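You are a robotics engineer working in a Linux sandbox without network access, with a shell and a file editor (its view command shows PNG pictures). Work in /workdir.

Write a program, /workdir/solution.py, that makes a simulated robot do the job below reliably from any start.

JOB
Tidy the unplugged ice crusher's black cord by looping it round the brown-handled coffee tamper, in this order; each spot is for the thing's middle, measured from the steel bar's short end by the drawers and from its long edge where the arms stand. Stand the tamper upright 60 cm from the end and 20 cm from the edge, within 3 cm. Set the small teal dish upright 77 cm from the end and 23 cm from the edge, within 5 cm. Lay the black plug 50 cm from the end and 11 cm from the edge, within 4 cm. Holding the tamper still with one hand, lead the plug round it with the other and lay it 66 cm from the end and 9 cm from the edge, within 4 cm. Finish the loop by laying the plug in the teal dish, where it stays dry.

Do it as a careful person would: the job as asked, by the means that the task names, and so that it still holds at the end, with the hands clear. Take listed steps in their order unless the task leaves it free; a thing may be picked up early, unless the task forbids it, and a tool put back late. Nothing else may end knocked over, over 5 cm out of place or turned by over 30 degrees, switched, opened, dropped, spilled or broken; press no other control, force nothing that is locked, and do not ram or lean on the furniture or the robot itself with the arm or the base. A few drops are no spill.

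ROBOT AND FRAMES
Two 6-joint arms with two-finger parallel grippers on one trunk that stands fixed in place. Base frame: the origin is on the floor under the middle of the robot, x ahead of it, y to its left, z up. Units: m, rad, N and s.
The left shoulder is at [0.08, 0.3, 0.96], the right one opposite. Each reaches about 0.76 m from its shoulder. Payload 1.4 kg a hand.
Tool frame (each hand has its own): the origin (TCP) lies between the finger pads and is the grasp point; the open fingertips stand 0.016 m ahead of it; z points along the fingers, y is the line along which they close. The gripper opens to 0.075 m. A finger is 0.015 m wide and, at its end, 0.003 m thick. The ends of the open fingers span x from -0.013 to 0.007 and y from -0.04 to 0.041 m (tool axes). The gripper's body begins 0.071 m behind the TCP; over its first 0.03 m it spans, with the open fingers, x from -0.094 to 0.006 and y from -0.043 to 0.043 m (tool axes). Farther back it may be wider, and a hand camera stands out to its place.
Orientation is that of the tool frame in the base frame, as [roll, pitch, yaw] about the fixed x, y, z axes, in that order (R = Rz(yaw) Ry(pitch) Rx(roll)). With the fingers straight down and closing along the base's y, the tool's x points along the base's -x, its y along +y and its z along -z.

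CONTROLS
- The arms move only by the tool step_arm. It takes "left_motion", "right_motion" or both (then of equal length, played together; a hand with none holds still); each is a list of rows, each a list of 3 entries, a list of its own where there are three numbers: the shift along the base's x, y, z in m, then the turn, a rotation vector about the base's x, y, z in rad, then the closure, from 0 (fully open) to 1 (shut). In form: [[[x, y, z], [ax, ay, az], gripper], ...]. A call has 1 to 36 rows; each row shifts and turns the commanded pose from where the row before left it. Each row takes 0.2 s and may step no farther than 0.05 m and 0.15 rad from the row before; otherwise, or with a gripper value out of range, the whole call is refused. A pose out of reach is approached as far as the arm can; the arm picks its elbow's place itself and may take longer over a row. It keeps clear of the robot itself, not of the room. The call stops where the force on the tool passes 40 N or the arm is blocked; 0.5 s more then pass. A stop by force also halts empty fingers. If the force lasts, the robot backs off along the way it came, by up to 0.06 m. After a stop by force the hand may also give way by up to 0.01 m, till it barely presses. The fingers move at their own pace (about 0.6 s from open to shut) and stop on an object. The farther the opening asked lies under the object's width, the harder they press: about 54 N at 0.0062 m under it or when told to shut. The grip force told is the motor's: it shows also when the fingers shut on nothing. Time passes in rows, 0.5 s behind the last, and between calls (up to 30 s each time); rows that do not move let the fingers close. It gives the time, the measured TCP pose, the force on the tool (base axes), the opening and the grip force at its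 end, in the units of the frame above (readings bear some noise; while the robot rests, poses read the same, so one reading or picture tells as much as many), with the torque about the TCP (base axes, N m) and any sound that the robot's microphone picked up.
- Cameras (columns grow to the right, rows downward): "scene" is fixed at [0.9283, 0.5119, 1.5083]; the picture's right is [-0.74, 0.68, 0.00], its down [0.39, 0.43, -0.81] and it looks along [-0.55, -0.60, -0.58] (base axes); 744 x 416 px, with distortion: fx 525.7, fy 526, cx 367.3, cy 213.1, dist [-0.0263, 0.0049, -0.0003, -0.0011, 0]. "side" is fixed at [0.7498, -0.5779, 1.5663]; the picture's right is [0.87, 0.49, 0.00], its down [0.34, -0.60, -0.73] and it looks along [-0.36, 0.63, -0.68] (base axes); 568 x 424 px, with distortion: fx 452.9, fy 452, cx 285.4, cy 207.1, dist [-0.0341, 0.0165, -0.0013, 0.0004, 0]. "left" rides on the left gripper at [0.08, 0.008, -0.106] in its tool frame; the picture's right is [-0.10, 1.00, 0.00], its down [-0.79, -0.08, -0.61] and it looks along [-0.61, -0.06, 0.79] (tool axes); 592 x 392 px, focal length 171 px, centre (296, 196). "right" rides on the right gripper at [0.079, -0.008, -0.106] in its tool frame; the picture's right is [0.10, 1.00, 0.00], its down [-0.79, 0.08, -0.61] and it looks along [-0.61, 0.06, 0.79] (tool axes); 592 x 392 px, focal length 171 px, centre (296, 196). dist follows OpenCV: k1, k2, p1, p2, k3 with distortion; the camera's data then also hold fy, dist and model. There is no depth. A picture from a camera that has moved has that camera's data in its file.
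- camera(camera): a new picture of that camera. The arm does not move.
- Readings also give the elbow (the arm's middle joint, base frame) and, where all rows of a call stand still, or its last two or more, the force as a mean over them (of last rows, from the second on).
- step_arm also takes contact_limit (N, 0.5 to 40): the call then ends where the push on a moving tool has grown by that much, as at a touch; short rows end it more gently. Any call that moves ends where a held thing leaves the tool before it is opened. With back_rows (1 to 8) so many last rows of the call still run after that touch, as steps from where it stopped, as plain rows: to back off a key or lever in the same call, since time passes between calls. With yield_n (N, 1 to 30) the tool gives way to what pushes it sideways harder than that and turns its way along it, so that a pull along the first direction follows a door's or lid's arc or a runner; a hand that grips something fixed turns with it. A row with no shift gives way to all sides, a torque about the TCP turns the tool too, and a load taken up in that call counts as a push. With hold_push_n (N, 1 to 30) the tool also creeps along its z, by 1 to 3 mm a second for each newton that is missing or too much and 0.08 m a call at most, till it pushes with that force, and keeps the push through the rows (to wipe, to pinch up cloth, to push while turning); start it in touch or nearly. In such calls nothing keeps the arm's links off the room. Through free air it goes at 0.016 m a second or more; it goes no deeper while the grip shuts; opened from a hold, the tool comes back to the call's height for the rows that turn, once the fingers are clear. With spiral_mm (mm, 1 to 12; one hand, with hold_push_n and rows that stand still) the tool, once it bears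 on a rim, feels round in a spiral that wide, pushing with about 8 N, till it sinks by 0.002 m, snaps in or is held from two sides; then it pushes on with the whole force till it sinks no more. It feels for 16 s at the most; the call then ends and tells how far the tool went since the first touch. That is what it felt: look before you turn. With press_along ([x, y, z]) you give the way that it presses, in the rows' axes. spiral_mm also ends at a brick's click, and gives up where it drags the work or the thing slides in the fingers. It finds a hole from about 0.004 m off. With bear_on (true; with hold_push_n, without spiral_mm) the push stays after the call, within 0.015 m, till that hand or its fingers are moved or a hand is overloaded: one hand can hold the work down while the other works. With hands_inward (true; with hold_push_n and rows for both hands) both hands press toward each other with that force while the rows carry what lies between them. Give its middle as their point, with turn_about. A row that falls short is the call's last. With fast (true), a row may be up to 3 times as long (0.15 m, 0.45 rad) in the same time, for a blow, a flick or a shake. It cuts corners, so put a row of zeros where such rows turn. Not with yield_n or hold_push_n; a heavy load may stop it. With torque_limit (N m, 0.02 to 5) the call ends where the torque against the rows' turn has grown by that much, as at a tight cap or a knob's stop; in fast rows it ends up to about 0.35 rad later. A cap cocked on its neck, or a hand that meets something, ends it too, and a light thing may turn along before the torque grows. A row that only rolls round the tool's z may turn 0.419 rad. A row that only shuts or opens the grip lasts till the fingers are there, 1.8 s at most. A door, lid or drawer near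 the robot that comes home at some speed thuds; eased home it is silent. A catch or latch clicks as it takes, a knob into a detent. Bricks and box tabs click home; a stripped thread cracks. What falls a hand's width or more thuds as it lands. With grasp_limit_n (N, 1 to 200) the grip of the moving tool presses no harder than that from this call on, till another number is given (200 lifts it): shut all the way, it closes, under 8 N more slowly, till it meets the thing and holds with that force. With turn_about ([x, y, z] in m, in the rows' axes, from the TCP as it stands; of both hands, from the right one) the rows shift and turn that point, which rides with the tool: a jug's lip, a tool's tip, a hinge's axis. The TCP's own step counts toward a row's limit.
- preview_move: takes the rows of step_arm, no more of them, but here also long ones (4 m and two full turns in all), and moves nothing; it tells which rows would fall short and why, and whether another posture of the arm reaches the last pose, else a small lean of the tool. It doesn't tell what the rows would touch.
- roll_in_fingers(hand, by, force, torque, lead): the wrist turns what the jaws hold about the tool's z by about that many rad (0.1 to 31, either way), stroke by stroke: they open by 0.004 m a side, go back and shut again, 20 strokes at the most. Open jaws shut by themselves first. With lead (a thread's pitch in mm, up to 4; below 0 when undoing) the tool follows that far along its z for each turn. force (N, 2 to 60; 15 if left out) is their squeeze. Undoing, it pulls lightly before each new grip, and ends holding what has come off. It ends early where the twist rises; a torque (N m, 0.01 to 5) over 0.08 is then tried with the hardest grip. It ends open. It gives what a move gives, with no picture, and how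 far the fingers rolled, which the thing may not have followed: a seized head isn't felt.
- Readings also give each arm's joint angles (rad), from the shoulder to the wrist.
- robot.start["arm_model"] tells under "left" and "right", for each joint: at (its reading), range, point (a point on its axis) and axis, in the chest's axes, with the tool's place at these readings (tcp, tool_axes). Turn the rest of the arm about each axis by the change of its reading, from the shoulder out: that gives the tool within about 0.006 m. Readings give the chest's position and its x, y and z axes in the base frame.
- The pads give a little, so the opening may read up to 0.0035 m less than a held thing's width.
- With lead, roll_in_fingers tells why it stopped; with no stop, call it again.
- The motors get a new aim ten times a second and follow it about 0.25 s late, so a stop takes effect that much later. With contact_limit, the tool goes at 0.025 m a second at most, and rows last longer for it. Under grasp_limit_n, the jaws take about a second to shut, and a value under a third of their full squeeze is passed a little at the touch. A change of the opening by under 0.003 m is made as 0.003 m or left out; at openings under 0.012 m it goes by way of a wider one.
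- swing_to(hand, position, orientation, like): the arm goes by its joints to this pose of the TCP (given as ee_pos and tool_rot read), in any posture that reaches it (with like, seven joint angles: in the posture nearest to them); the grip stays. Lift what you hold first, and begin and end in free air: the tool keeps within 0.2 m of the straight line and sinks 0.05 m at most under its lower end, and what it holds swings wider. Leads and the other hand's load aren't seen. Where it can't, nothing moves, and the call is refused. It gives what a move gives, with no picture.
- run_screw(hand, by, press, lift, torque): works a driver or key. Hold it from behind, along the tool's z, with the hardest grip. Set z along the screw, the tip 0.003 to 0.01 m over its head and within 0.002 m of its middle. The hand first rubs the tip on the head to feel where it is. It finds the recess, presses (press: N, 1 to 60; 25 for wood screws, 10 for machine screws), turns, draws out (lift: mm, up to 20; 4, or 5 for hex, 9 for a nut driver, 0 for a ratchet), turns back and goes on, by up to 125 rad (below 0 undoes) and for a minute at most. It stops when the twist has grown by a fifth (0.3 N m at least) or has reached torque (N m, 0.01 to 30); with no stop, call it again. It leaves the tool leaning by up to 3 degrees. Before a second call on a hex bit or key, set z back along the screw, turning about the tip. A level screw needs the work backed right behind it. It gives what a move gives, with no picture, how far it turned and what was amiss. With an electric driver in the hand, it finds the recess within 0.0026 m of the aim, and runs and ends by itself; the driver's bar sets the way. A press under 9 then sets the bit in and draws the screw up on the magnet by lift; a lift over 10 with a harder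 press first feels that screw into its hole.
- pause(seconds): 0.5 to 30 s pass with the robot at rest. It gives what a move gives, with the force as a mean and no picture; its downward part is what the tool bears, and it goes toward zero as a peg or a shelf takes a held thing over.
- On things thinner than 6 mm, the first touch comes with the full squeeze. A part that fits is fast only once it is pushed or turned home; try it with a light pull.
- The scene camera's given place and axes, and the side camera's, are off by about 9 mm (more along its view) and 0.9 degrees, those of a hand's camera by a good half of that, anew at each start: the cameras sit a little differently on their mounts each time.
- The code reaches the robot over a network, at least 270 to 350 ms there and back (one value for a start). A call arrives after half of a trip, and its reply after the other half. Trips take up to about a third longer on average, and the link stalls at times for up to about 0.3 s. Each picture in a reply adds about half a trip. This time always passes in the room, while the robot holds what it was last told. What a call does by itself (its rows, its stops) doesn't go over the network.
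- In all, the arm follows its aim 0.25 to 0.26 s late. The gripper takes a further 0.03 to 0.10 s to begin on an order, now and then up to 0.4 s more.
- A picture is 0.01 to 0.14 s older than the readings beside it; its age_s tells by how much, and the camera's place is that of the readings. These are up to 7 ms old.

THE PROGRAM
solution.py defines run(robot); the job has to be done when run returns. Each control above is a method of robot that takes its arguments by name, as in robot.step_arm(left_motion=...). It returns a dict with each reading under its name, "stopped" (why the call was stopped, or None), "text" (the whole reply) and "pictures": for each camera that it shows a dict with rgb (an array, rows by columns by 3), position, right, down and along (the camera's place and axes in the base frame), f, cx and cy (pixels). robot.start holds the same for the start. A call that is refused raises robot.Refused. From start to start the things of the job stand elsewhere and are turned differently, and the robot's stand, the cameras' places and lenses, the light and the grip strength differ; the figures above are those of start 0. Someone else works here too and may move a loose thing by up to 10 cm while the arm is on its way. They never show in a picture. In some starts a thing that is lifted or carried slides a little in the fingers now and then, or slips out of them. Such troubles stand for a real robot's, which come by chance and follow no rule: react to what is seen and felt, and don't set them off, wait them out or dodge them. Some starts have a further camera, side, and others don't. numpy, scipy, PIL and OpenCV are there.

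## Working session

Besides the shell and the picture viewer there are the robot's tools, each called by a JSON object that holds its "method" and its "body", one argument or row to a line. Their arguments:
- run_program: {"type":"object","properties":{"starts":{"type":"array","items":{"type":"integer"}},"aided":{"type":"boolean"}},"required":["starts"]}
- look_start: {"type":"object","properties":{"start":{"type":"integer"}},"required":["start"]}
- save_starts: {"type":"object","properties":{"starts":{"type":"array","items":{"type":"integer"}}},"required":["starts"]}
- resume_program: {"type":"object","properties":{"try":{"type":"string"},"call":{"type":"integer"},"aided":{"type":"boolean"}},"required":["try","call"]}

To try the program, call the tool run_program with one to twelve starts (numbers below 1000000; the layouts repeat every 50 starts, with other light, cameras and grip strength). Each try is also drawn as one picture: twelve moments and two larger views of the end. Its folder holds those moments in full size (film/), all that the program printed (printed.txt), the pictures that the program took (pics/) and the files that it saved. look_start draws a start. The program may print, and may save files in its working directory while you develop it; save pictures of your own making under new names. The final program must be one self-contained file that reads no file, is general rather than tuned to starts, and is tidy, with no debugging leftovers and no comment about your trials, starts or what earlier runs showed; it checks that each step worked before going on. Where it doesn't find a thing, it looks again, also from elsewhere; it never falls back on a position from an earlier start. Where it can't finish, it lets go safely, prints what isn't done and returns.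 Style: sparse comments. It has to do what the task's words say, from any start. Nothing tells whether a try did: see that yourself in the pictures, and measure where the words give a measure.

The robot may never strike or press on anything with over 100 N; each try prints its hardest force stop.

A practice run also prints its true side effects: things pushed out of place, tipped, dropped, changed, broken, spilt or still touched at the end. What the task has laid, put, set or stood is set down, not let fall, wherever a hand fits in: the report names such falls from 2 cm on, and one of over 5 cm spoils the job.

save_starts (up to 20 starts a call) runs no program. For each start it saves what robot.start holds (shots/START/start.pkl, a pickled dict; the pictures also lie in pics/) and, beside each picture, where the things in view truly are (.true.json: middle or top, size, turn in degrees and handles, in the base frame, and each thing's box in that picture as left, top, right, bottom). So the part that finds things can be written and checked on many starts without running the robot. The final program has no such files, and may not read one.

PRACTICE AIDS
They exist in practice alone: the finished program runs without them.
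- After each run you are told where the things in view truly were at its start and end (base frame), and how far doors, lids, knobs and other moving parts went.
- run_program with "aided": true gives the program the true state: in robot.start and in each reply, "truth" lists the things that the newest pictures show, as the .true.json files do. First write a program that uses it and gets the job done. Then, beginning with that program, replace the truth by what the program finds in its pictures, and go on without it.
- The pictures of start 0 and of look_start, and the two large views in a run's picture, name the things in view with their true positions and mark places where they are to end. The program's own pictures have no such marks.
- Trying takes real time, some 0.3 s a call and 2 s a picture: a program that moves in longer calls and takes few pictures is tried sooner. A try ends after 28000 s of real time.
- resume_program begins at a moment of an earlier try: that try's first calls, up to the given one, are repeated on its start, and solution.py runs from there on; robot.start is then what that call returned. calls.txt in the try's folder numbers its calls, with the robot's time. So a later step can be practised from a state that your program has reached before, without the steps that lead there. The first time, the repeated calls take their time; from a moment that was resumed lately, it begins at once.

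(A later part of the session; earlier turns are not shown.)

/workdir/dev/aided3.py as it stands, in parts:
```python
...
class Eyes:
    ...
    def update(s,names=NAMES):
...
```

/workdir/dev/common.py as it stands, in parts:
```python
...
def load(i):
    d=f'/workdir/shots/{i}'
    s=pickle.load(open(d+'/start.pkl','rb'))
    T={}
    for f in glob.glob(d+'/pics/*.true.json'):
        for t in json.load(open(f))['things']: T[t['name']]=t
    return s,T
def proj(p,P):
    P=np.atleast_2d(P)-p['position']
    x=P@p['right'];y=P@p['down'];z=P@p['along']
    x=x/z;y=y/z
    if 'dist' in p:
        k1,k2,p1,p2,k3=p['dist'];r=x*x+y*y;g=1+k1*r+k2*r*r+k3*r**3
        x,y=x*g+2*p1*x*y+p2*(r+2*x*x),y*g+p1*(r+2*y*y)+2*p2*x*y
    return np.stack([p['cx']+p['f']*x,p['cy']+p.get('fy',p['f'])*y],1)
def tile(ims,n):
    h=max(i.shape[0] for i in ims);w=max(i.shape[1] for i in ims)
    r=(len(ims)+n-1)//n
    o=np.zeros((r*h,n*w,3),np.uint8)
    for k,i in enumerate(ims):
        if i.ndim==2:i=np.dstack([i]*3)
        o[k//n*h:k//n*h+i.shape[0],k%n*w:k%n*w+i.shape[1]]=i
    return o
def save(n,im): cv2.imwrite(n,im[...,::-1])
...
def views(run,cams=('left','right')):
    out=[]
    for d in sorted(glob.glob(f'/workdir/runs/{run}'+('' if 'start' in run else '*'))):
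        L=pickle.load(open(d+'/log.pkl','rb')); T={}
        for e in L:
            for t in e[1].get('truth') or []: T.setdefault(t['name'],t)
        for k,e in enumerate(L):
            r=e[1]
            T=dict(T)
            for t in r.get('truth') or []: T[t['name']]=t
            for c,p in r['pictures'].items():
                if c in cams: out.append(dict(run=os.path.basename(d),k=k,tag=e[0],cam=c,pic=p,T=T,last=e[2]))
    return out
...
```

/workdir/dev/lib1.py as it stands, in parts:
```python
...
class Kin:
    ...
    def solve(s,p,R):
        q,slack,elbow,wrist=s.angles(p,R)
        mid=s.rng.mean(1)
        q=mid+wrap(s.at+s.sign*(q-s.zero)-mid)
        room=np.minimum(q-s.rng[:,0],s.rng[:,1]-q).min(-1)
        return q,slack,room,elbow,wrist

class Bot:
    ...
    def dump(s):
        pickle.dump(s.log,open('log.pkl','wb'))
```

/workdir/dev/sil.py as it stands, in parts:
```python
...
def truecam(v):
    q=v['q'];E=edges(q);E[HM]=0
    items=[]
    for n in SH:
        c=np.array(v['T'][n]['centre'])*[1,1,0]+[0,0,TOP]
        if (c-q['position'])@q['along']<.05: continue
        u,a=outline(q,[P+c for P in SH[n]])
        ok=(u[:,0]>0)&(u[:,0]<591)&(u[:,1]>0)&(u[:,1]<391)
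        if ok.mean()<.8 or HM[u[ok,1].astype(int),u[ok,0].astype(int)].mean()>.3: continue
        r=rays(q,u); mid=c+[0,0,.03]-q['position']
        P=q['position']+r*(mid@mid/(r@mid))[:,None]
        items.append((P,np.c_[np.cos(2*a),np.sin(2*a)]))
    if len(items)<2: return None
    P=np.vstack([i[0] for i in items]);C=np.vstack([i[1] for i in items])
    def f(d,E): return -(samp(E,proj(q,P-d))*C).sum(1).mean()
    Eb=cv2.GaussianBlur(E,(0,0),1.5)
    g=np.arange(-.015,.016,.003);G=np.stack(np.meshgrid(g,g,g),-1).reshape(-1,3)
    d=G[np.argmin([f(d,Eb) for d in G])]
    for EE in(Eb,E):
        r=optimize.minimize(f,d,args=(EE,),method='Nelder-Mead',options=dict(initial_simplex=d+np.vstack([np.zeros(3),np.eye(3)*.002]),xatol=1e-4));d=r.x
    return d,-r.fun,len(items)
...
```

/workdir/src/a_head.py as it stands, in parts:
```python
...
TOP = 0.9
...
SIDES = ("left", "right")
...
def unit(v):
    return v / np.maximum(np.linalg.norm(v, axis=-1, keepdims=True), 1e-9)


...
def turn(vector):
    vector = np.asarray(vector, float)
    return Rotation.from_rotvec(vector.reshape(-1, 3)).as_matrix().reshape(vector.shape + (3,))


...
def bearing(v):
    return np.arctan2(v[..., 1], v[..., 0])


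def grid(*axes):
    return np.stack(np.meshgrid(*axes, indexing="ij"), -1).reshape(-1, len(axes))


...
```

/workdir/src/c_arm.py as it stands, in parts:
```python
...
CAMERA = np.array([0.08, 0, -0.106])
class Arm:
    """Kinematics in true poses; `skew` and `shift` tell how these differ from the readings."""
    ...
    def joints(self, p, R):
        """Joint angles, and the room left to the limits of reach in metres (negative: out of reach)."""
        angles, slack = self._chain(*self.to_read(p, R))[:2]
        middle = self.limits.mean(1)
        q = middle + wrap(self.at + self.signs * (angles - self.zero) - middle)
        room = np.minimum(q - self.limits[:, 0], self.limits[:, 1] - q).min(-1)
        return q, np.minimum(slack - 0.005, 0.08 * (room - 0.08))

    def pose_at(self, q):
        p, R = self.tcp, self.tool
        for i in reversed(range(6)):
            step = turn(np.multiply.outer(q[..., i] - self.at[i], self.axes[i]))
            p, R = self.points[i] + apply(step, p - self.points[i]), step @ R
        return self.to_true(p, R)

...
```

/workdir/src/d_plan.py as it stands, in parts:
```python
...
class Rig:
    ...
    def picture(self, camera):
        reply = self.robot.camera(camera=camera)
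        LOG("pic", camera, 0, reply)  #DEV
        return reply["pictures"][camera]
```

View /workdir/view/m.png

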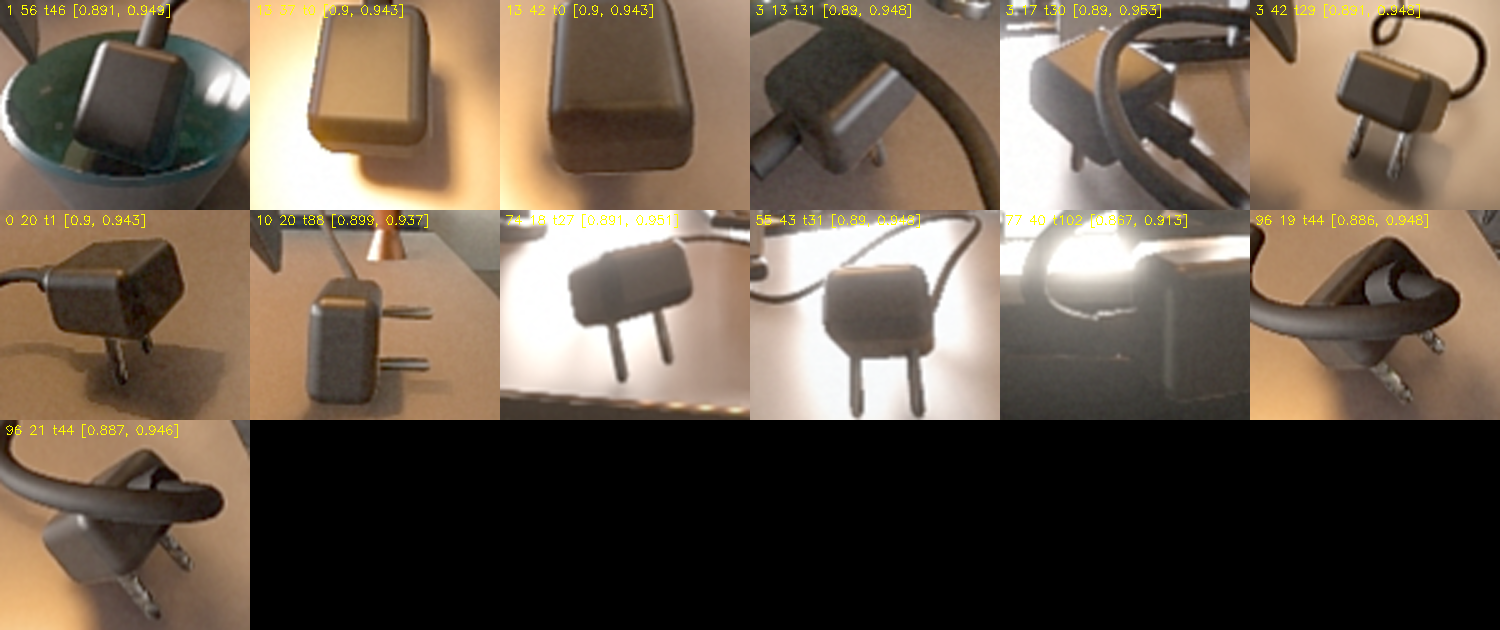

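```bash
cd /workdir; cat > src/e_view.py <<'E'


# ---------------------------------------------------------------- pictures

# The open fingers and the gripper's body in a hand's picture, from its centre in focal lengths.
OWN_HAND = np.array([(-0.24, -0.16), (-0.85, 0.42), (-0.85, 0.61), (-0.47, 1.2), (0.52, 1.2), (0.89, 0.61),
                     (0.89, 0.42), (0.26, -0.16), (0.17, 0.32), (-0.15, 0.32)])


class View:
    def __init__(self, picture):
        self.origin, self.f = np.array(picture["position"], float), picture["f"]
        self.axes = np.array([picture[key] for key in ("right", "down", "along")], float)
        self.centre = np.array([picture["cx"], picture["cy"]], float)
        self.rgb = picture["rgb"]
        self.shade = np.log(cv2.GaussianBlur(self.rgb.astype(np.float32), (0, 0), 0.8) + 20)
        self.clear = np.ones(self.rgb.shape[:2], np.float32)
        cv2.fillPoly(self.clear, [np.round(self.centre + self.f * OWN_HAND).astype(np.int32)], 0)
        dx, dy = cv2.Sobel(self.shade, -1, 1, 0) / 8, cv2.Sobel(self.shade, -1, 0, 1) / 8
        xx, yy, xy = (dx * dx).mean(2), (dy * dy).mean(2), (dx * dy).mean(2)
        # Edges by their doubled angle, each as strong as the strongest near it.
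        self.edges = np.dstack([xx - yy, 2 * xy]) / (cv2.dilate(xx + yy, np.ones((5, 5))) + 0.025 ** 2)[..., None]

    def project(self, points):
        local = (points - self.origin) @ self.axes.T
        return np.where(local[..., 2:] > 0.02, self.centre + self.f * local[..., :2] / np.maximum(local[..., 2:], 0.02), -1e4)

    def rays(self, pixels):
        return unit((pixels - self.centre) / self.f @ self.axes[:2] + self.axes[2])

    @staticmethod
    def sample(image, pixels):
        rows = pixels.reshape(-1, pixels.shape[-2], 2).astype(np.float32)
        return cv2.remap(image, rows, None, cv2.INTER_LINEAR).reshape(pixels.shape[:-1] + image.shape[2:])

    def squaring(self, expected, spread):
        """The turn of the camera that sets the room's straight lines along the base's axes, and how many agree."""
        grey = 255 * ((cv2.cvtColor(self.rgb, cv2.COLOR_RGB2GRAY) + 4.0) / 259) ** 0.6
        ends = cv2.createLineSegmentDetector().detect(grey.astype(np.uint8))[0].reshape(-1, 2, 2)
        lengths = np.linalg.norm(ends[:, 0] - ends[:, 1], axis=1)
        keep = (lengths > 10) & (self.sample(self.clear, ends).mean(1) > 0.7)
        (first, last), lengths = self.rays(ends[keep].transpose(1, 0, 2)), lengths[keep]
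        normals = unit(np.cross(first, last))
        slack = np.maximum(0.35 / lengths, 0.004)[:, None] * np.sqrt(np.maximum(1 - unit(first + last) ** 2, 0.02)) + 0.002

        def support(turns, blur):
            misses = (np.einsum("gij,nj->gni", turn(turns), normals) ** 2 / (slack ** 2 + blur ** 2)).min(-1)
            return np.exp(-misses / 2) @ np.minimum(lengths, 80) - 8 * ((turns - expected) ** 2).sum(1) / spread ** 2

        turns = expected + spread * grid(*[np.linspace(-2.5, 2.5, 11)] * 3)
        turns = turns[np.argsort(-support(turns, 0.3 * spread))[:5]]
        for guess in turns:
            for blur in np.geomspace(0.3 * spread, 0.001, 10):
                turned, variance = normals @ turn(guess).T, slack ** 2 + blur ** 2
                pick = np.arange(len(turned)), (turned ** 2 / variance).argmin(1)
                slopes = np.cross(turned, np.eye(3)[pick[1]])
                weighted = slopes.T / variance[pick] / (1 + turned[pick] ** 2 / variance[pick] / 2) ** 2
                guess -= np.linalg.solve(weighted @ slopes + np.eye(3) / spread ** 2,
                                         weighted @ turned[pick] + (guess - expected) / spread ** 2)
        agree = support(turns, 0.002)
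        return turns[agree.argmax()], agree.max()

    def outline(self, parts, count=72):
        """Points along the outline of convex parts, their outward normals, and its length, all in pixels."""
        pixels = self.project(np.concatenate(parts))
        low, scale = pixels.min(0), 140 / max(np.ptp(pixels, axis=0).max(), 1)
        mask = np.zeros((146, 146), np.uint8)
        for part in np.split((((pixels - low) * scale + 3) * 16).astype(np.int32), np.cumsum([len(p) for p in parts[:-1]])):
            cv2.fillConvexPoly(mask, cv2.convexHull(part), 1, 8, 4)
        rim = max(cv2.findContours(mask, cv2.RETR_EXTERNAL, cv2.CHAIN_APPROX_NONE)[0], key=len)[:, 0]
        index = np.arange(count) * len(rim) // count + np.arange(-2, 3)[:, None]
        near = (rim[index % len(rim)] - 3) / scale + low
        along = near[3] + near[4] - near[0] - near[1]
        return near[1:4].mean(0), unit(along[:, ::-1] * [-1, 1]), np.linalg.norm(along, axis=1).mean() * len(rim) / 6
E
cat > dev/cal.py <<'E'
import sys; sys.path.insert(0,'/workdir/dev')
from common import *
import time
exec(''.join(open('/workdir/src/'+f).read() for f in('a_head.py','b_world.py','e_view.py')))
def lathe(prof):
    a=np.linspace(0,2*np.pi,24,endpoint=False)
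    rings=[np.c_[r*np.cos(a),r*np.sin(a),np.full(24,z)] for z,r in prof]
    return [np.vstack(p) for p in zip(rings,rings[1:])]
SH={'coffee tamper':lathe([(0,.0275),(.014,.0275),(.014,.013),(.038,.011),(.068,.018),(.088,.011)]),
'olive dish':lathe([(0,.028),(.037,.045)]),'copper jigger':lathe([(0,.02),(.033,.011),(.086,.023)])}
if __name__=='__main__':
  out={}
  for r in sys.argv[1:]:
    for v in views(r+'_'):
        if v['k']==0: continue
        w=View(v['pic']);t=time.time()
        out[v['run'],v['k']]=w.squaring(np.zeros(3),.06)
    print(r,time.time()-t)
  pickle.dump(out,open(f'/workdir/dev/lev_{sys.argv[1]}.pkl','wb'))
E
export OMP_NUM_THREADS=1; (python3 dev/cal.py 020 022 006 &  python3 dev/cal.py 021 018; wait)
```

```text
020 0.05416154861450195
022 0.05825304985046387
006 0.04659223556518555
021 0.04519176483154297
018 0.04104757308959961
```

```bash
cd /workdir; sed -i "s/out.append(dict(run=os.path.basename(d),k=k,/out.append(dict(now=[t['name'] for t in r.get('truth') or []],run=os.path.basename(d),k=k,/" dev/common.py
cat > dev/cal2.py <<'E'
from cal import *
LEV={}
for f in glob.glob('/workdir/dev/lev_*.pkl'): LEV.update(pickle.load(open(f,'rb')))
def tool(v): return np.array(v['last'][v['cam']+'_ee_pos']),Rotation.from_euler('xyz',v['last'][v['cam']+'_tool_rot']).as_matrix()
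def truepos(v):
    w=View(v['pic']);d,ag=LEV[v['run'],v['k']];w.axes=w.axes@turn(d).T
    p,R=tool(v);W=p+R@[-.044,0,-.1];o0=w.origin;w.origin=W+turn(d)@(o0-W)
    E=w.edges*w.clear[...,None];Eb=cv2.GaussianBlur(E,(0,0),1.5)
    def items():
        out=[]
        for n in SH:
            if n not in v['now'] or v['T'][n]['tilt']>2 or v['T'][n]['foot_top_z'][0]>.902: continue
            c=np.r_[v['T'][n]['centre'][:2],TOP];mid=c+[0,0,.03]-w.origin
            if mid@w.axes[2]<.08 or np.linalg.norm(mid)>.6: continue
            u,nr,L=w.outline([P+c for P in SH[n]])
            if w.sample(w.clear,u).mean()<.8: continue
            r=w.rays(u);a=2*bearing(nr)
            out.append((w.origin+r*(mid@mid/(r@mid))[:,None],np.c_[np.cos(a),np.sin(a)]))
        return out
    it=items()
    if len(it)<2: return None
    def f(D,E,it): return np.array([(w.sample(E,w.project(P-D[:,None]))*C).sum(-1).mean(-1) for P,C in it])
    for span,EE in((.021,Eb),(.005,Eb),(.002,E)):
        G=grid(*[np.linspace(-span,span,13)]*3);s=f(G,EE,it);k=s.sum(0).argmax();w.origin=w.origin+G[k];it=items()
        if len(it)<2: return None
    return w.origin-o0,np.sort(s[:,k])[-2],len(it)
if __name__=='__main__':
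  out=[]
  for r in sys.argv[1:]:
    for v in views(r+'_'):
        if v['k']==0 or v['last'][v['cam']+'_gripper_width']<.07: continue
        t=truepos(v)
        if t and t[1]>.35: out.append(dict(run=v['run'],k=v['k'],cam=v['cam'],tool=tool(v),q=v['last'][v['cam']+'_joint angles'],pos=np.array(v['pic']['position']),d=LEV[v['run'],v['k']][0],agree=LEV[v['run'],v['k']][1],e=t[0],s=t[1],n=t[2]))
  pickle.dump(out,open(f'/workdir/dev/tp_{sys.argv[1]}.pkl','wb'));print(len(out))
E
export OMP_NUM_THREADS=1; cd dev; (python3 cal2.py 020 022 006 &  python3 cal2.py 021 018; wait)
cat > cal3.py <<'E'
from cal import *
D=[d for f in glob.glob('/workdir/dev/tp_*.pkl') for d in pickle.load(open(f,'rb'))]
for d in D:
    if d['run'] in('021_start10','022_start55','020_start3'):
        R=d['tool'][1];print(d['run'][4:],d['cam'][0],d['k'],'rot',np.degrees(d['d']@R).round(1),'e',(d['e']@R*1000).round(),'w',(d['e']*1000).round(),round(d['s'],2),d['n'],round(d['agree']))
E
python3 cal3.py
```

```text
61
55
start3 l 4 rot [-2.9  1.1  0.1] e [ 1.  1. -5.] w [-4.  0.  3.] 0.38 2 2172
start3 r 17 rot [ 0.3  1.2 -3.8] e [ -2. -18.   8.] w [  1. -19.  -7.] 0.38 2 3125
start3 r 31 rot [-0.2  1.7 -3.8] e [  1. -18.   3.] w [ -3. -18.  -4.] 0.45 2 3499
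start3 l 45 rot [ 0.4  2.1 -3.8] e [ 2. -6. -8.] w [-9. -0.  3.] 0.39 2 3101
start3 l 48 rot [-1.4  3.1 -1.9] e [ 8.  0. -5.] w [-7.  5. -4.] 0.36 2 2063
start55 r 2 rot [ 0.3 -7.5 -2.5] e [ 5.  2. -1.] w [-4.  2. -1.] 0.37 2 3072
start55 l 5 rot [ 0.2 -3.1  0.6] e [ 10.  -9. -15.] w [-15. -13.   3.] 0.42 2 1765
start55 r 41 rot [-2.7 -6.   0.5] e [ -2.   8. -10.] w [-5.  8.  9.] 0.45 3 2346
start55 r 43 rot [-2.5 -6.1  0.4] e [ -2.   7. -10.] w [-5.  8.  8.] 0.42 3 2413
start55 r 44 rot [-2.3 -6.9 -1.7] e [-2.  8. -9.] w [-5.  6.  9.] 0.44 3 2582
start55 r 46 rot [-2.  -7.  -1.8] e [-3.  6. -7.] w [-4.  5.  8.] 0.45 3 2742
start55 r 47 rot [-1.9 -6.5 -1.8] e [-5.  7. -9.] w [-5.  5. 11.] 0.38 3 2248
start55 r 49 rot [-1.8 -6.8 -1.7] e [-3.  8. -8.] w [-4.  7.  9.] 0.44 3 2703
start55 r 50 rot [-2.4 -6.8 -1.6] e [-3.  7. -9.] w [-5.  5.  9.] 0.41 3 2718
start55 r 52 rot [-2.3 -7.  -1.8] e [-2.  6. -8.] w [-4.  5.  8.] 0.41 3 2554
start55 r 53 rot [-3.  -5.7  0.7] e [ -2.   7. -11.] w [-6.  8.  9.] 0.46 3 2510
start55 r 55 rot [-2.5 -5.8  0.7] e [ -1.  10. -11.] w [-5. 11.  8.] 0.4 3 2744
start55 r 56 rot [-3.1 -5.5  0.8] e [ -2.   7. -11.] w [-6.  7.  9.] 0.42 3 2801
start55 r 58 rot [-2.9 -5.7  0.7] e [ -1.   7. -10.] w [-5.  8.  8.] 0.46 3 2794
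start10 l 1 rot [ 0.2  0.1 -1.6] e [-1.  1. -9.] w [-3.  2.  8.] 0.39 2 3100
start10 r 2 rot [1.1 3.4 4.2] e [-2.  7.  1.] w [2. 7. 0.] 0.41 2 2512
start10 l 39 rot [ 0.2  0.7 -2. ] e [-2. -3. -4.] w [-4.  1.  3.] 0.37 2 3268
start10 l 46 rot [ 0.4  0.8 -2.2] e [ 0. -4. -3.] w [-5.  1.  1.] 0.37 2 3349
```

```bash
cd /workdir/dev; cat > cal4.py <<'E'
from cal2 import *
V=[v for r in('020_','021_','022_') for v in views(r) if v['k']>0 and v['last'][v['cam']+'_gripper_width']>.07]
ims=[]
def fit(w,parts,c):
    E=w.edges*w.clear[...,None];Eb=cv2.GaussianBlur(E,(0,0),1.5)
    for span,EE in((.021,Eb),(.006,Eb),(.002,E)):
        u,nr,L=w.outline([P+c for P in parts]);mid=c+[0,0,.03]-w.origin
        r=w.rays(u);a=2*bearing(nr);P=w.origin+r*(mid@mid/(r@mid))[:,None];C=np.c_[np.cos(a),np.sin(a)]
        G=grid(*[np.linspace(-span,span,13)]*3);s=(w.sample(EE,w.project(P+G[:,None]))*C).sum(-1).mean(-1);c=c+G[s.argmax()]
    return c,s.max()
def lev(v):
    w=View(v['pic']);d,ag=LEV[v['run'],v['k']];w.axes=w.axes@turn(d).T;return w
if __name__=='__main__':
 for n in SH:
    C=[]
    for v in V:
        if n not in v['now']: continue
        c=np.r_[v['T'][n]['centre'][:2],TOP];q=v['pic'];u=proj(q,c+[0,0,.03])[0];d=(c-q['position'])@q['along']
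        if .05<d<.25 and 60<u[0]<530 and 40<u[1]<(165 if 150<u[0]<440 else 240): C.append((d,v,c))
    for d,v,c in C[::max(1,len(C)//6)][:6]:
        w=lev(v);c,s=fit(w,SH[n],c);u,nr,L=w.outline([P+c for P in SH[n]]);m=(u.max(0)+u.min(0))/2;h=int(np.ptp(u,axis=0).max()*.6)
        sc=250/(2*h);im=cv2.getRectSubPix(w.rgb,(2*h,2*h),tuple(m));im=cv2.resize((255*(im/255.)**.6).astype(np.uint8),(250,250),interpolation=cv2.INTER_CUBIC)
        a=2*bearing(nr);e=(w.sample(w.edges,u)*np.c_[np.cos(a),np.sin(a)]).sum(1)
        for p,x in zip((u-m)*sc+124.5,e): cv2.circle(im,tuple(np.round(p*16).astype(int)),16,(0,255,0) if x>.5 else (255,255,0) if x>.2 else (255,0,0),-1,cv2.LINE_AA,4)
        im=im[::-1,::-1].copy();cv2.putText(im,f"{s:.2f} {2*h}px",(5,14),0,.42,(255,255,0),1);ims.append(im)
 save('/workdir/view/m.png',tile(ims,6))
E
OMP_NUM_THREADS=1 python3 cal4.py
```

```text
(no output)
```

View /workdir/view/m.png

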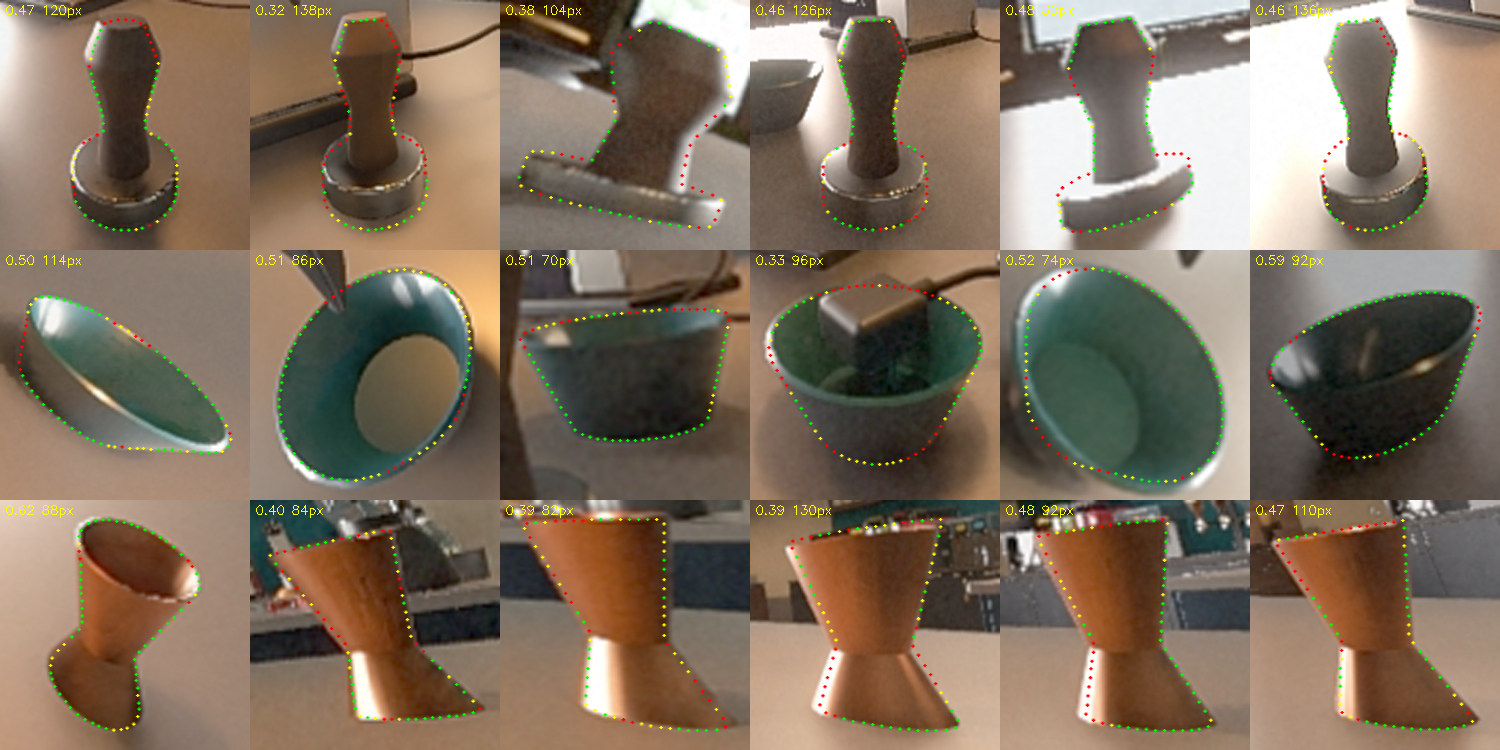

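```bash
cd /workdir/dev; cat > cal5.py <<'E'
from cal4 import *
import sys
def edgefield(w,tau,sig=.8):
    sh=np.log(cv2.GaussianBlur(w.rgb.astype(np.float32),(0,0),sig)+20)
    dx,dy=cv2.Sobel(sh,-1,1,0)/8,cv2.Sobel(sh,-1,0,1)/8
    xx,yy,xy=(dx*dx).mean(2),(dy*dy).mean(2),(dx*dy).mean(2)
    return np.dstack([xx-yy,2*xy])/(cv2.dilate(xx+yy,np.ones((5,5)))+tau**2)[...,None],np.sqrt(np.percentile(xx+yy,[25,50]))
def model(n,x):
    if n=='coffee tamper':
        hb,r0,z1,r1,z2,r2,r3=x
        return [lathe([(hb,r0),(z1,r1),(z2,r2),(.088,r3)]),lathe([(0,.0275),(hb,.0275)]),lathe([(hb-.0001,.0275),(hb,.0275)])]
    if n=='olive dish':
        r0,h,r1=x
        return [lathe([(0,r0),(h,.045)]),lathe([(h-.0001,r1),(h,r1)])]
    r0,z1,r1,r2=x
    return [lathe([(0,r0),(z1,r1),(.086,r2)])]
X0={'coffee tamper':[.014,.013,.038,.011,.068,.018,.011],'olive dish':[.028,.037,.044],'copper jigger':[.02,.033,.012,.023]}
def templ(w,outs,c):
    P=[];C=[]
    for parts in outs:
        u,nr,L=w.outline([p+c for p in parts],72 if parts is outs[0] else 36);mid=c+[0,0,.03]-w.origin
        r=w.rays(u);a=2*bearing(nr);P.append(w.origin+r*(mid@mid/(r@mid))[:,None]);C.append(np.c_[np.cos(a),np.sin(a)])
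    return np.vstack(P),np.vstack(C)
def fit2(w,outs,c,spans):
    for span,EE in spans:
        P,C=templ(w,outs,c);G=grid(*[np.linspace(-span,span,7 if span<.003 else 13)]*3);s=(w.sample(EE,w.project(P+G[:,None]))*C).sum(-1).mean(-1);c=c+G[s.argmax()]
    return c,s.max()
if __name__=='__main__':
 for n in sys.argv[1:]:
    n=[k for k in SH if n in k][0];C=[]
    for v in V:
        if n not in v['now'] or v['T'][n]['tilt']>1: continue
        c=np.r_[v['T'][n]['centre'][:2],TOP];q=v['pic'];u=proj(q,c+[0,0,.03])[0];d=(c-q['position'])@q['along']
        if .05<d<.3 and 100<u[0]<490 and 40<u[1]<(155 if 150<u[0]<440 else 240): C.append((v,c))
    W=[]
    for v,c in C[::max(1,len(C)//30)]:
        w=lev(v);E,nz=edgefield(w,.012);w.E=E*w.clear[...,None];Eb=cv2.GaussianBlur(w.E,(0,0),1.5)
        c,s=fit2(w,model(n,X0[n]),c,((.021,Eb),(.006,Eb),(.002,w.E)));w.c=c;w.s=s;w.nz=nz;W.append(w)
    print(n,len(C),np.round([w.s for w in W],2),np.round(np.percentile([w.nz for w in W],[0,50,100],axis=0),4).tolist())
    def f(x): return -np.mean([fit2(w,model(n,x/1000),w.c,((.0015,w.E),))[1] for w in W])
    x=np.array(X0[n])*1000
    for it in range(2):
        r=optimize.minimize(f,x,method='Nelder-Mead',options=dict(initial_simplex=x+np.vstack([np.zeros(len(x)),np.eye(len(x))*1.2]),maxfev=100));x=r.x
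        for w in W: w.c=fit2(w,model(n,x/1000),w.c,((.002,w.E),))[0]
        print(x.round(1),-r.fun)
E
export OMP_NUM_THREADS=1; python3 cal5.py tamper & python3 cal5.py dish jigger; wait
```

```text
coffee tamper 143 [0.41 0.41 0.38 0.4  0.33 0.37 0.32 0.38 0.25 0.38 0.32 0.29 0.4  0.25
 0.37 0.34 0.3  0.38 0.31 0.26 0.4  0.39 0.38 0.35 0.4  0.34 0.29 0.35
 0.4  0.38 0.34 0.29 0.33 0.4  0.37 0.37] [[0.0061, 0.0122], [0.0094, 0.0187], [0.0176, 0.0323]]
[13.2 13.2 39.3 10.2 68.7 18.5 11. ] 0.38331925733990857
[13.2 13.1 40.1 10.1 68.8 18.6 11. ] 0.38650664097644144
olive dish 66 [0.53 0.39 0.56 0.37 0.54 0.34 0.4  0.49 0.45 0.66 0.53 0.52 0.44 0.47
 0.29 0.52 0.49 0.36 0.46 0.32 0.31 0.56 0.15 0.51 0.54 0.36 0.35 0.39
 0.45 0.56 0.6  0.52 0.41] [[0.0045, 0.0098], [0.0091, 0.0184], [0.016, 0.0274]]
[29.  36.  44.9] 0.4754099134476162
[29.1 36.  44.9] 0.4757571264212342
copper jigger 24 [0.61 0.66 0.65 0.42 0.44 0.45 0.5  0.63 0.42 0.38 0.66 0.5  0.48 0.52
 0.49 0.49 0.48 0.52 0.5  0.51 0.52 0.5  0.49 0.69] [[0.006, 0.0122], [0.0112, 0.0218], [0.0144, 0.0279]]
[21.5 31.1 11.8 23.9] 0.5810650466260544
[21.6 30.8 11.9 24.1] 0.5941866286213446
```

```bash
cd /workdir/dev; cat > cal6.py <<'E'
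from cal5 import *
X0={'coffee tamper':[.0132,.013,.04,.0101,.0688,.0186,.011],'olive dish':[.029,.036,.045],'copper jigger':[.0215,.031,.012,.024]}
M={n:model(n,X0[n]) for n in X0}
def truepos(v):
    w=lev(v);d=LEV[v['run'],v['k']][0]
    p,R=tool(v);W=p+R@[-.044,0,-.1];o0=w.origin;w.origin=W+turn(d)@(o0-W)
    E=edgefield(w,.014)[0]*w.clear[...,None];Eb=cv2.GaussianBlur(E,(0,0),1.5)
    def items():
        out=[]
        for n in SH:
            if n not in v['now'] or v['T'][n]['tilt']>2 or v['T'][n]['foot_top_z'][0]>.902: continue
            c=np.r_[v['T'][n]['centre'][:2],TOP];mid=c+[0,0,.03]-w.origin
            if mid@w.axes[2]<.06 or np.linalg.norm(mid)>.6: continue
            P,C=templ(w,M[n],c)
            if w.sample(w.clear,w.project(P)).mean()<.7: continue
            out.append((P,C))
        return out
    it=items()
    if not it: return None
    def f(D,E,it): return np.array([(w.sample(E,w.project(P-D[:,None]))*C).sum(-1).mean(-1) for P,C in it])
    for span,EE in((.021,Eb),(.005,Eb),(.002,E)):
        G=grid(*[np.linspace(-span,span,13)]*3);s=f(G,EE,it);k=s.sum(0).argmax();w.origin=w.origin+G[k];it=items()
        if not it: return None
    near=min(np.linalg.norm(P.mean(0)-w.origin) for P,C in it)
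    return w.origin-o0,s[:,k],near
if __name__=='__main__':
  out=[]
  for r in sys.argv[1:]:
    for v in views(r+'_'):
        if v['k']==0 or v['last'][v['cam']+'_gripper_width']<.07: continue
        t=truepos(v)
        if t: out.append(dict(run=v['run'],k=v['k'],cam=v['cam'],tool=tool(v),q=v['last'][v['cam']+'_joint angles'],pos=np.array(v['pic']['position']),d=LEV[v['run'],v['k']][0],agree=LEV[v['run'],v['k']][1],e=t[0],s=t[1],near=t[2]))
  pickle.dump(out,open(f'/workdir/dev/tp_{sys.argv[1]}.pkl','wb'));print(len(out))
E
export OMP_NUM_THREADS=1; (python3 cal6.py 020 022 006 &  python3 cal6.py 021 018; wait)
cat > cal3.py <<'E'
from cal import *
D=[d for f in glob.glob('/workdir/dev/tp_*.pkl') for d in pickle.load(open(f,'rb'))]
D=[d for d in D if (d['s']>.3).sum()>=2 or (d['s'].max()>.33 and d['near']<.22)]
print(len(D))
for d in D:
    if d['run'] in('021_start10','021_start20'):
        R=d['tool'][1];print(d['run'][4:],d['cam'][0],d['k'],'rot',np.degrees(d['d']@R).round(1),'e',(d['e']@R*1000).round(),'w',(d['e']*1000).round(),d['s'].round(2),round(d['near'],2))
keys=sorted({(d['run'].split('_')[1],d['cam']) for d in D})
def skew(v): return np.array([[0,-v[2],v[1]],[v[2],0,-v[0]],[-v[1],v[0],0]])
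def reg(feat,name):
    A=[];b=[]
    for d in D:
        R=d['tool'][1];k=keys.index((d['run'].split('_')[1],d['cam']))
        A.append(feat(d,R,k));b.append(d['e'])
    A=np.vstack(A);b=np.concatenate(b);w=np.ones(len(b))
    for _ in range(20):
        x=np.linalg.solve((A.T*w)@A+1e-9*np.eye(A.shape[1]),(A.T*w)@b);r=b-A@x;w=1/(1+(r/.005)**2)
    r=r.reshape(-1,3);print(name,'mad',(np.median(abs(r),0)*1483).round(1),'p95',(np.percentile(abs(r),95,axis=0)*1000).round(1));return x
def oh(k,B):
    o=np.zeros((3,B.shape[1]*len(keys)));o[:,k*B.shape[1]:(k+1)*B.shape[1]]=B;return o
print(reg(lambda d,R,k:np.eye(3),'const').round(4))
print(reg(lambda d,R,k:np.c_[skew(d['d'])@R,np.eye(3)],'lever').round(4))
print(reg(lambda d,R,k:np.c_[np.kron(d['d']@R,R),np.eye(3),R],'full').round(4))
x=reg(lambda d,R,k:np.c_[skew(d['d'])@R,oh(k,R)],'lever+tool');print(x[:3].round(3),x[3:].reshape(-1,3).std(0).round(4))
x=reg(lambda d,R,k:np.c_[np.kron(d['d']@R,R),oh(k,R)],'full+tool');print(x[:9].round(3),x[9:].reshape(-1,3).std(0).round(4))
x=reg(lambda d,R,k:np.c_[skew(d['d'])@R,oh(k,np.eye(3))],'lever+world');print(x[:3].round(3))
x=reg(lambda d,R,k:np.c_[skew(d['d'])@R,oh(k,np.c_[R,np.eye(3)])],'lever+both');print(x[:3].round(3))
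E
python3 cal3.py
```

```text
235
286
235
start10 l 1 rot [ 0.2  0.1 -1.6] e [-1.  1. -7.] w [-3.  2.  7.] [0.4  0.49] 0.37
start10 l 5 rot [-0.1  0.8 -1.9] e [-4. -2. -4.] w [-1. -2.  6.] [0.38 0.48] 0.21
start10 l 8 rot [ 0.5  0.7 -1.5] e [-2. -3. -2.] w [-2. -3.  3.] [0.49] 0.2
start10 r 12 rot [ 2.9 -0.7  1.1] e [-1.  2. 11.] w [ 9. -3. -6.] [0.32 0.36] 0.37
start10 l 24 rot [-0.5  0.6 -2.1] e [-3. -4. -6.] w [-5. -2.  5.] [0.43] 0.2
start10 l 27 rot [-0.1  0.9 -1.2] e [-1. -0. -3.] w [-2.  1.  2.] [0.34 0.43] 0.18
start10 l 31 rot [-0.5 -0.2 -1.5] e [ -0.   1. -10.] w [-5.  1.  9.] [0.52] 0.21
start10 l 39 rot [ 0.2  0.7 -2. ] e [-1. -3. -3.] w [-4.  1.  2.] [0.35 0.42] 0.2
start10 l 46 rot [ 0.4  0.8 -2.2] e [-0. -5. -2.] w [-5.  0.  1.] [0.37 0.37] 0.18
start20 r 2 rot [-0.6  1.  -2.6] e [ 1. -9.  9.] w [ 4. -9. -8.] [0.35 0.5 ] 0.36
start20 l 5 rot [-2.4  0.   2.8] e [ 2. -2.  1.] w [-2. -0. -2.] [0.37 0.43] 0.2
start20 l 8 rot [-1.8  0.7  2.3] e [-2. -2. -8.] w [-6.  2.  6.] [0.37] 0.2
start20 l 39 rot [-2.2  0.3  2.8] e [ 4. -1.  1.] w [-1. -1. -4.] [0.34 0.38] 0.18
start20 l 43 rot [-0.5 -1.9  2.5] e [ 7.  3. -0.] w [-4. -6. -2.] [0.5] 0.21
start20 r 48 rot [ 0.9  1.2 -3.5] e [ -2. -12.  11.] w [ -4. -14.  -8.] [0.35 0.37] 0.22
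start20 l 51 rot [-2.2  0.8  2.3] e [ 2. -1.  1.] w [-1. -1. -2.] [0.37 0.42] 0.19
start20 r 53 rot [ 0.5  1.4 -2.8] e [ 2. -8.  8.] w [ 5. -8. -8.] [0.22 0.31 0.46] 0.26
start20 l 58 rot [-1.9  0.8  2.6] e [ 2. -3.  4.] w [-1. -4. -4.] [0.39 0.33] 0.18
start20 l 59 rot [-2.3 -0.1  2.8] e [ 1. -0.  0.] w [-0.  0. -1.] [0.19 0.56 0.37] 0.29
start20 l 62 rot [-1.8  0.9  2.4] e [-1. -2.  4.] w [ 0. -5. -1.] [0.32 0.34] 0.18
const mad [5.6 7.6 6.3] p95 [15.4 17.3  9.6]
[-0.0036  0.0028  0.    ]
lever mad [5.2 7.3 6.9] p95 [15.6 16.4 10.7]
[ 0.0117  0.0158 -0.013  -0.0033  0.003   0.0003]
full mad [5.6 6.2 4.7] p95 [13.  13.8  9. ]
[ 0.0124  0.0402 -0.0081  0.0076 -0.0377  0.0658  0.0049  0.0881  0.0188
  0.0001  0.0011 -0.0009  0.0032  0.0007 -0.0031]
lever+tool mad [2.4 2.7 2.3] p95 [6.7 6.9 7.2]
[ 0.051 -0.015 -0.012] [0.0052 0.0077 0.0084]
full+tool mad [2.4 2.7 2. ] p95 [6.4 6.7 6.1]
[-0.006  0.049 -0.025  0.008  0.01  -0.022  0.023  0.102 -0.023] [0.0055 0.007  0.0079]
lever+world mad [2.3 2.5 2.4] p95 [6.8 7.7 6.8]
[ 0.104 -0.006  0.082]
lever+both mad [1.3 1.6 1.6] p95 [3.7 4.6 4.3]
[ 0.112 -0.019  0.098]
```

```bash
cd /workdir/dev; cat > cal7.py <<'E'
from cal import *
exec(open('/workdir/src/c_arm.py').read())
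D=[d for f in sorted(glob.glob('/workdir/dev/tp_*.pkl')) for d in pickle.load(open(f,'rb'))]
st=pickle.load(open('/workdir/runs/021_start10/log.pkl','rb'))[0][1]
A={s:Arm(s,st['arm_model'][s],np.array(st['chest position'])) for s in SIDES}
for d in D:
    d['good']=(d['s']>.3).sum()>=2 or (d['s'].max()>.33 and d['near']<.22)
    a=A[d['cam']];q=a.joints(*d['tool'])[0];Q=q+1e-4*np.vstack([np.zeros(6),np.eye(6)]);p,R=a.pose_at(Q);c=p+R@CAMERA
    d['Jv']=(c[1:]-c[0]).T/1e-4;d['Jw']=Rotation.from_matrix(R[1:]@R[0].T).as_rotvec().T/1e-4;d['Jt']=(p[1:]-p[0]).T/1e-4;d['qq']=q
keys=sorted({(d['run'],d['cam']) for d in D})
G=[[d for d in D if (d['run'],d['cam'])==k] for k in keys]
def build(g,x,extra=True):
    sa,se,sm,sw,smu,sn,sr,sj=x[:6],x[6:12],x[12],x[13],x[14],x[15],x[16],x[17]
    H=[];y=[];N=[]
    from scipy.linalg import block_diag
    for d in g:
        R=d['tool'][1];J=np.vstack([d['Jw'],d['Jv']])
        h=np.c_[J,np.vstack([0*R,R]),np.vstack([0*R,np.eye(3)]),np.vstack([R,0*R])]
        n=(J*se**2)@J.T+np.diag([sr**2]*3+[(sn if d['good'] else .1)**2]*3)
        H.append(h);N.append(n);y.append(np.r_[d['d'],d['e']])
    H=np.vstack(H);P=np.diag(np.r_[sa,[sm]*3,[sw]*3,[smu]*3]**2)
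    return H@P@H.T+block_diag(*N),np.concatenate(y)
def nll(lx):
    t=0
    for g in G:
        K,y=build(g,np.exp(lx));L=np.linalg.cholesky(K);z=np.linalg.solve(L,y);t+=.5*z@z+np.log(np.diag(L)).sum()
    return t
if __name__=='__main__':
  # drop gross outliers
  x=np.r_[[.01,.01,.01,.03,.03,.03],[.003,.003,.003,.01,.01,.01],.003,.002,.005,.002,.003,1]
  for it in range(2):
    for i,g in enumerate(G):
        K,y=build(g,x);Ki=np.linalg.inv(K);z=(Ki@y/np.sqrt(np.diag(Ki))).reshape(-1,6)
        G[i]=[d for d,zz in zip(g,z) if abs(zz).max()<4]
    G=[g for g in G if g]
    r=optimize.minimize(nll,np.log(x),method='L-BFGS-B',options=dict(maxiter=25));x=np.exp(r.x)
    print(sum(map(len,G)),r.fun,np.degrees(x[:12]).round(2),(x[12:17]*1000).round(1))
  # predict e from the rotations alone
  E=[]
  for g in G:
    K,y=build(g,x);rot=np.tile(np.arange(6)<3,len(g));e=(y[~rot]-K[~rot][:,rot]@np.linalg.solve(K[rot][:,rot],y[rot])).reshape(-1,3)
    E+= [ee for ee,d in zip(e,g) if d['good']]
  print('from rotations',np.std(E,0).round(4),np.mean(E,0).round(4))
  print('mean rot tool',np.degrees(np.mean([d['d']@d['tool'][1] for g in G for d in g],0)).round(2))
E
OMP_NUM_THREADS=1 python3 cal7.py
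```

```text
507 -12196.651655753883 [0.51 0.48 0.15 2.64 1.42 2.61 0.14 0.24 0.02 0.08 0.16 0.12] [4.6 6.8 7.2 1.7 4.1]
499 -12230.990705795291 [0.47 0.38 0.11 2.74 1.42 2.58 0.09 0.17 0.01 0.01 0.15 0.01] [4.7 7.1 7.  1.7 3.8]
from rotations [0.0122 0.006  0.0048] [-0.0037  0.0015  0.0002]
mean rot tool [-0.46 -0.27 -0.21]
```

```bash
cd /workdir/dev; cat > cal8.py <<'E'
from cal7 import *
from scipy.linalg import block_diag
def build(g,x,kap):
    sa,se,sm,sw,smu,sn,sr=x[:6],x[6:12],x[12],x[13],x[14],x[15],x[16]
    H=[];y=[];N=[]
    for d in g:
        R=d['tool'][1];J=np.vstack([d['Jw'],d['Jv']-d['Jt']*(1-kap)])
        h=np.c_[J,np.vstack([0*R,R]),np.vstack([0*R,np.eye(3)]),np.vstack([R,0*R])]
        n=(J*se**2)@J.T+np.diag([sr**2]*3+[(sn if d['good'] else .1)**2]*3)
        H.append(h);N.append(n);y.append(np.r_[d['d'],d['e']])
    H=np.vstack(H);P=np.diag(np.r_[sa,[sm]*3,[sw]*3,[smu]*3]**2)
    return H@P@H.T+block_diag(*N),np.concatenate(y),H,P
def nll(v):
    t=0
    for g in G:
        K,y=build(g,np.exp(v[:17]),v[17:])[:2];L=np.linalg.cholesky(K);z=np.linalg.solve(L,y);t+=.5*z@z+np.log(np.diag(L)).sum()
    return t
x=np.r_[np.radians([.5,.4,.2,2.7,1.4,2.6,.1,.15,.05,.1,.15,.1]),.0047,.006,.007,.002,.004];kap=np.ones(6)*.8
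for it in range(2):
    for i,g in enumerate(G):
        K,y=build(g,x,kap)[:2];Ki=np.linalg.inv(K);z=(Ki@y/np.sqrt(np.diag(Ki))).reshape(-1,6)
        G[i]=[d for d,zz in zip(g,z) if abs(zz).max()<4]
    G[:]=[g for g in G if g]
    r=optimize.minimize(nll,np.r_[np.log(x),kap],method='L-BFGS-B',options=dict(maxiter=25));x=np.exp(r.x[:17]);kap=r.x[17:]
    print(sum(map(len,G)),r.fun,np.degrees(x[:12]).round(2),(x[12:17]*1000).round(1),kap.round(2))
E=[]
for g in G:
    K,y,H,P=build(g,x,kap);rot=np.tile(np.arange(6)<3,len(g));e=(y[~rot]-K[~rot][:,rot]@np.linalg.solve(K[rot][:,rot],y[rot])).reshape(-1,3)
    E+= [ee for ee,d in zip(e,g) if d['good']]
    s=P@H.T@np.linalg.solve(K,y)
    if g[0]['run'][:3]=='021': print(g[0]['run'][4:],g[0]['cam'][0],len(g),np.degrees(s[:6]).round(1),(s[6:9]*1000).round(),(s[9:12]*1000).round())
print('from rotations',np.std(E,0).round(4),np.mean(E,0).round(4))
E
OMP_NUM_THREADS=1 python3 cal8.py
```

```text
493 -12127.559915298572 [0.47 0.12 0.26 2.89 1.42 2.59 0.16 0.19 0.03 0.04 0.17 0.03] [4.8 7.  7.  1.7 3.2] [ 0.27  1.02 -0.91  0.88  0.56  1.24]
491 -12083.254353691038 [0.47 0.2  0.67 2.8  1.41 2.58 0.15 0.2  0.02 0.04 0.17 0.03] [4.7 7.  7.1 1.6 3.3] [ 0.33  1.01 -0.23  0.9   0.53  1.2 ]
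start0 l 12 [ 0.   0.   0.   2.1  1.6 -4.3] [ 3.  1. -5.] [ 5. -6. -4.]
start0 r 11 [-0.4  0.  -1.   4.3  0.5  0.4] [ 3. -3.  4.] [11.  2.  1.]
start10 l 15 [ 0.2  0.1 -0.2  0.8  0.1  1.5] [-1.  3. -2.] [-0. -1.  4.]
start10 r 12 [-0.   0.   0.3  3.3  0.8  4. ] [-1.  1.  3.] [ 6. -1. -3.]
start17 l 18 [-0.7 -0.  -0.5  0.  -0.6  4.3] [ 7.  0. -9.] [-2.  5.  1.]
start17 r 12 [ 0.  -0.2 -0.7 -0.3  0.6  0. ] [-1.  0. -5.] [-1.  3.  0.]
start20 l 14 [-0.1 -0.1 -0.3  0.6  1.8 -2.5] [ 3. -2.  1.] [-1. -5.  3.]
start20 r 18 [-0.3  0.  -0.   1.5 -0.7 -2.8] [-4. -0.  9.] [ 1. -1. -4.]
start55 l 2 [-0.2 -0.1 -0.3 -2.4  1.2 -1.9] [ 2. -2. -6.] [-12.  -7.   5.]
start55 r 18 [ 0.3  0.  -0.9 -5.1  1.2 -2.4] [ 2. -2. -6.] [-12.   8.   0.]
start62 l 10 [-0.2 -0.   0.3 -3.7  0.2 -0.4] [ 8.  0. -8.] [-16.   1.   3.]
start62 r 10 [-1.1  0.1 -0.2  3.9 -2.7 -1. ] [-12.  -4.  11.] [10. -0. -3.]
start74 l 14 [-0.   0.1  0.3 -2.7 -0.   2.6] [ 3. -3. -2.] [-12.   5.   2.]
start74 r 15 [ 0.3 -0.1 -0.6 -3.4  1.2  1. ] [ 4. -2. -5.] [-15.  -2.   5.]
start81 l 15 [ 0.7  0.  -0.6  1.2  2.2 -1.6] [-1. -4.  2.] [ 2. -3.  4.]
start81 r 16 [-0.3 -0.  -0.1 -0.   2.2  3.5] [-7.  4.  1.] [2. 4. 3.]
from rotations [0.0111 0.0064 0.0054] [-0.0034  0.0017  0.0004]
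```

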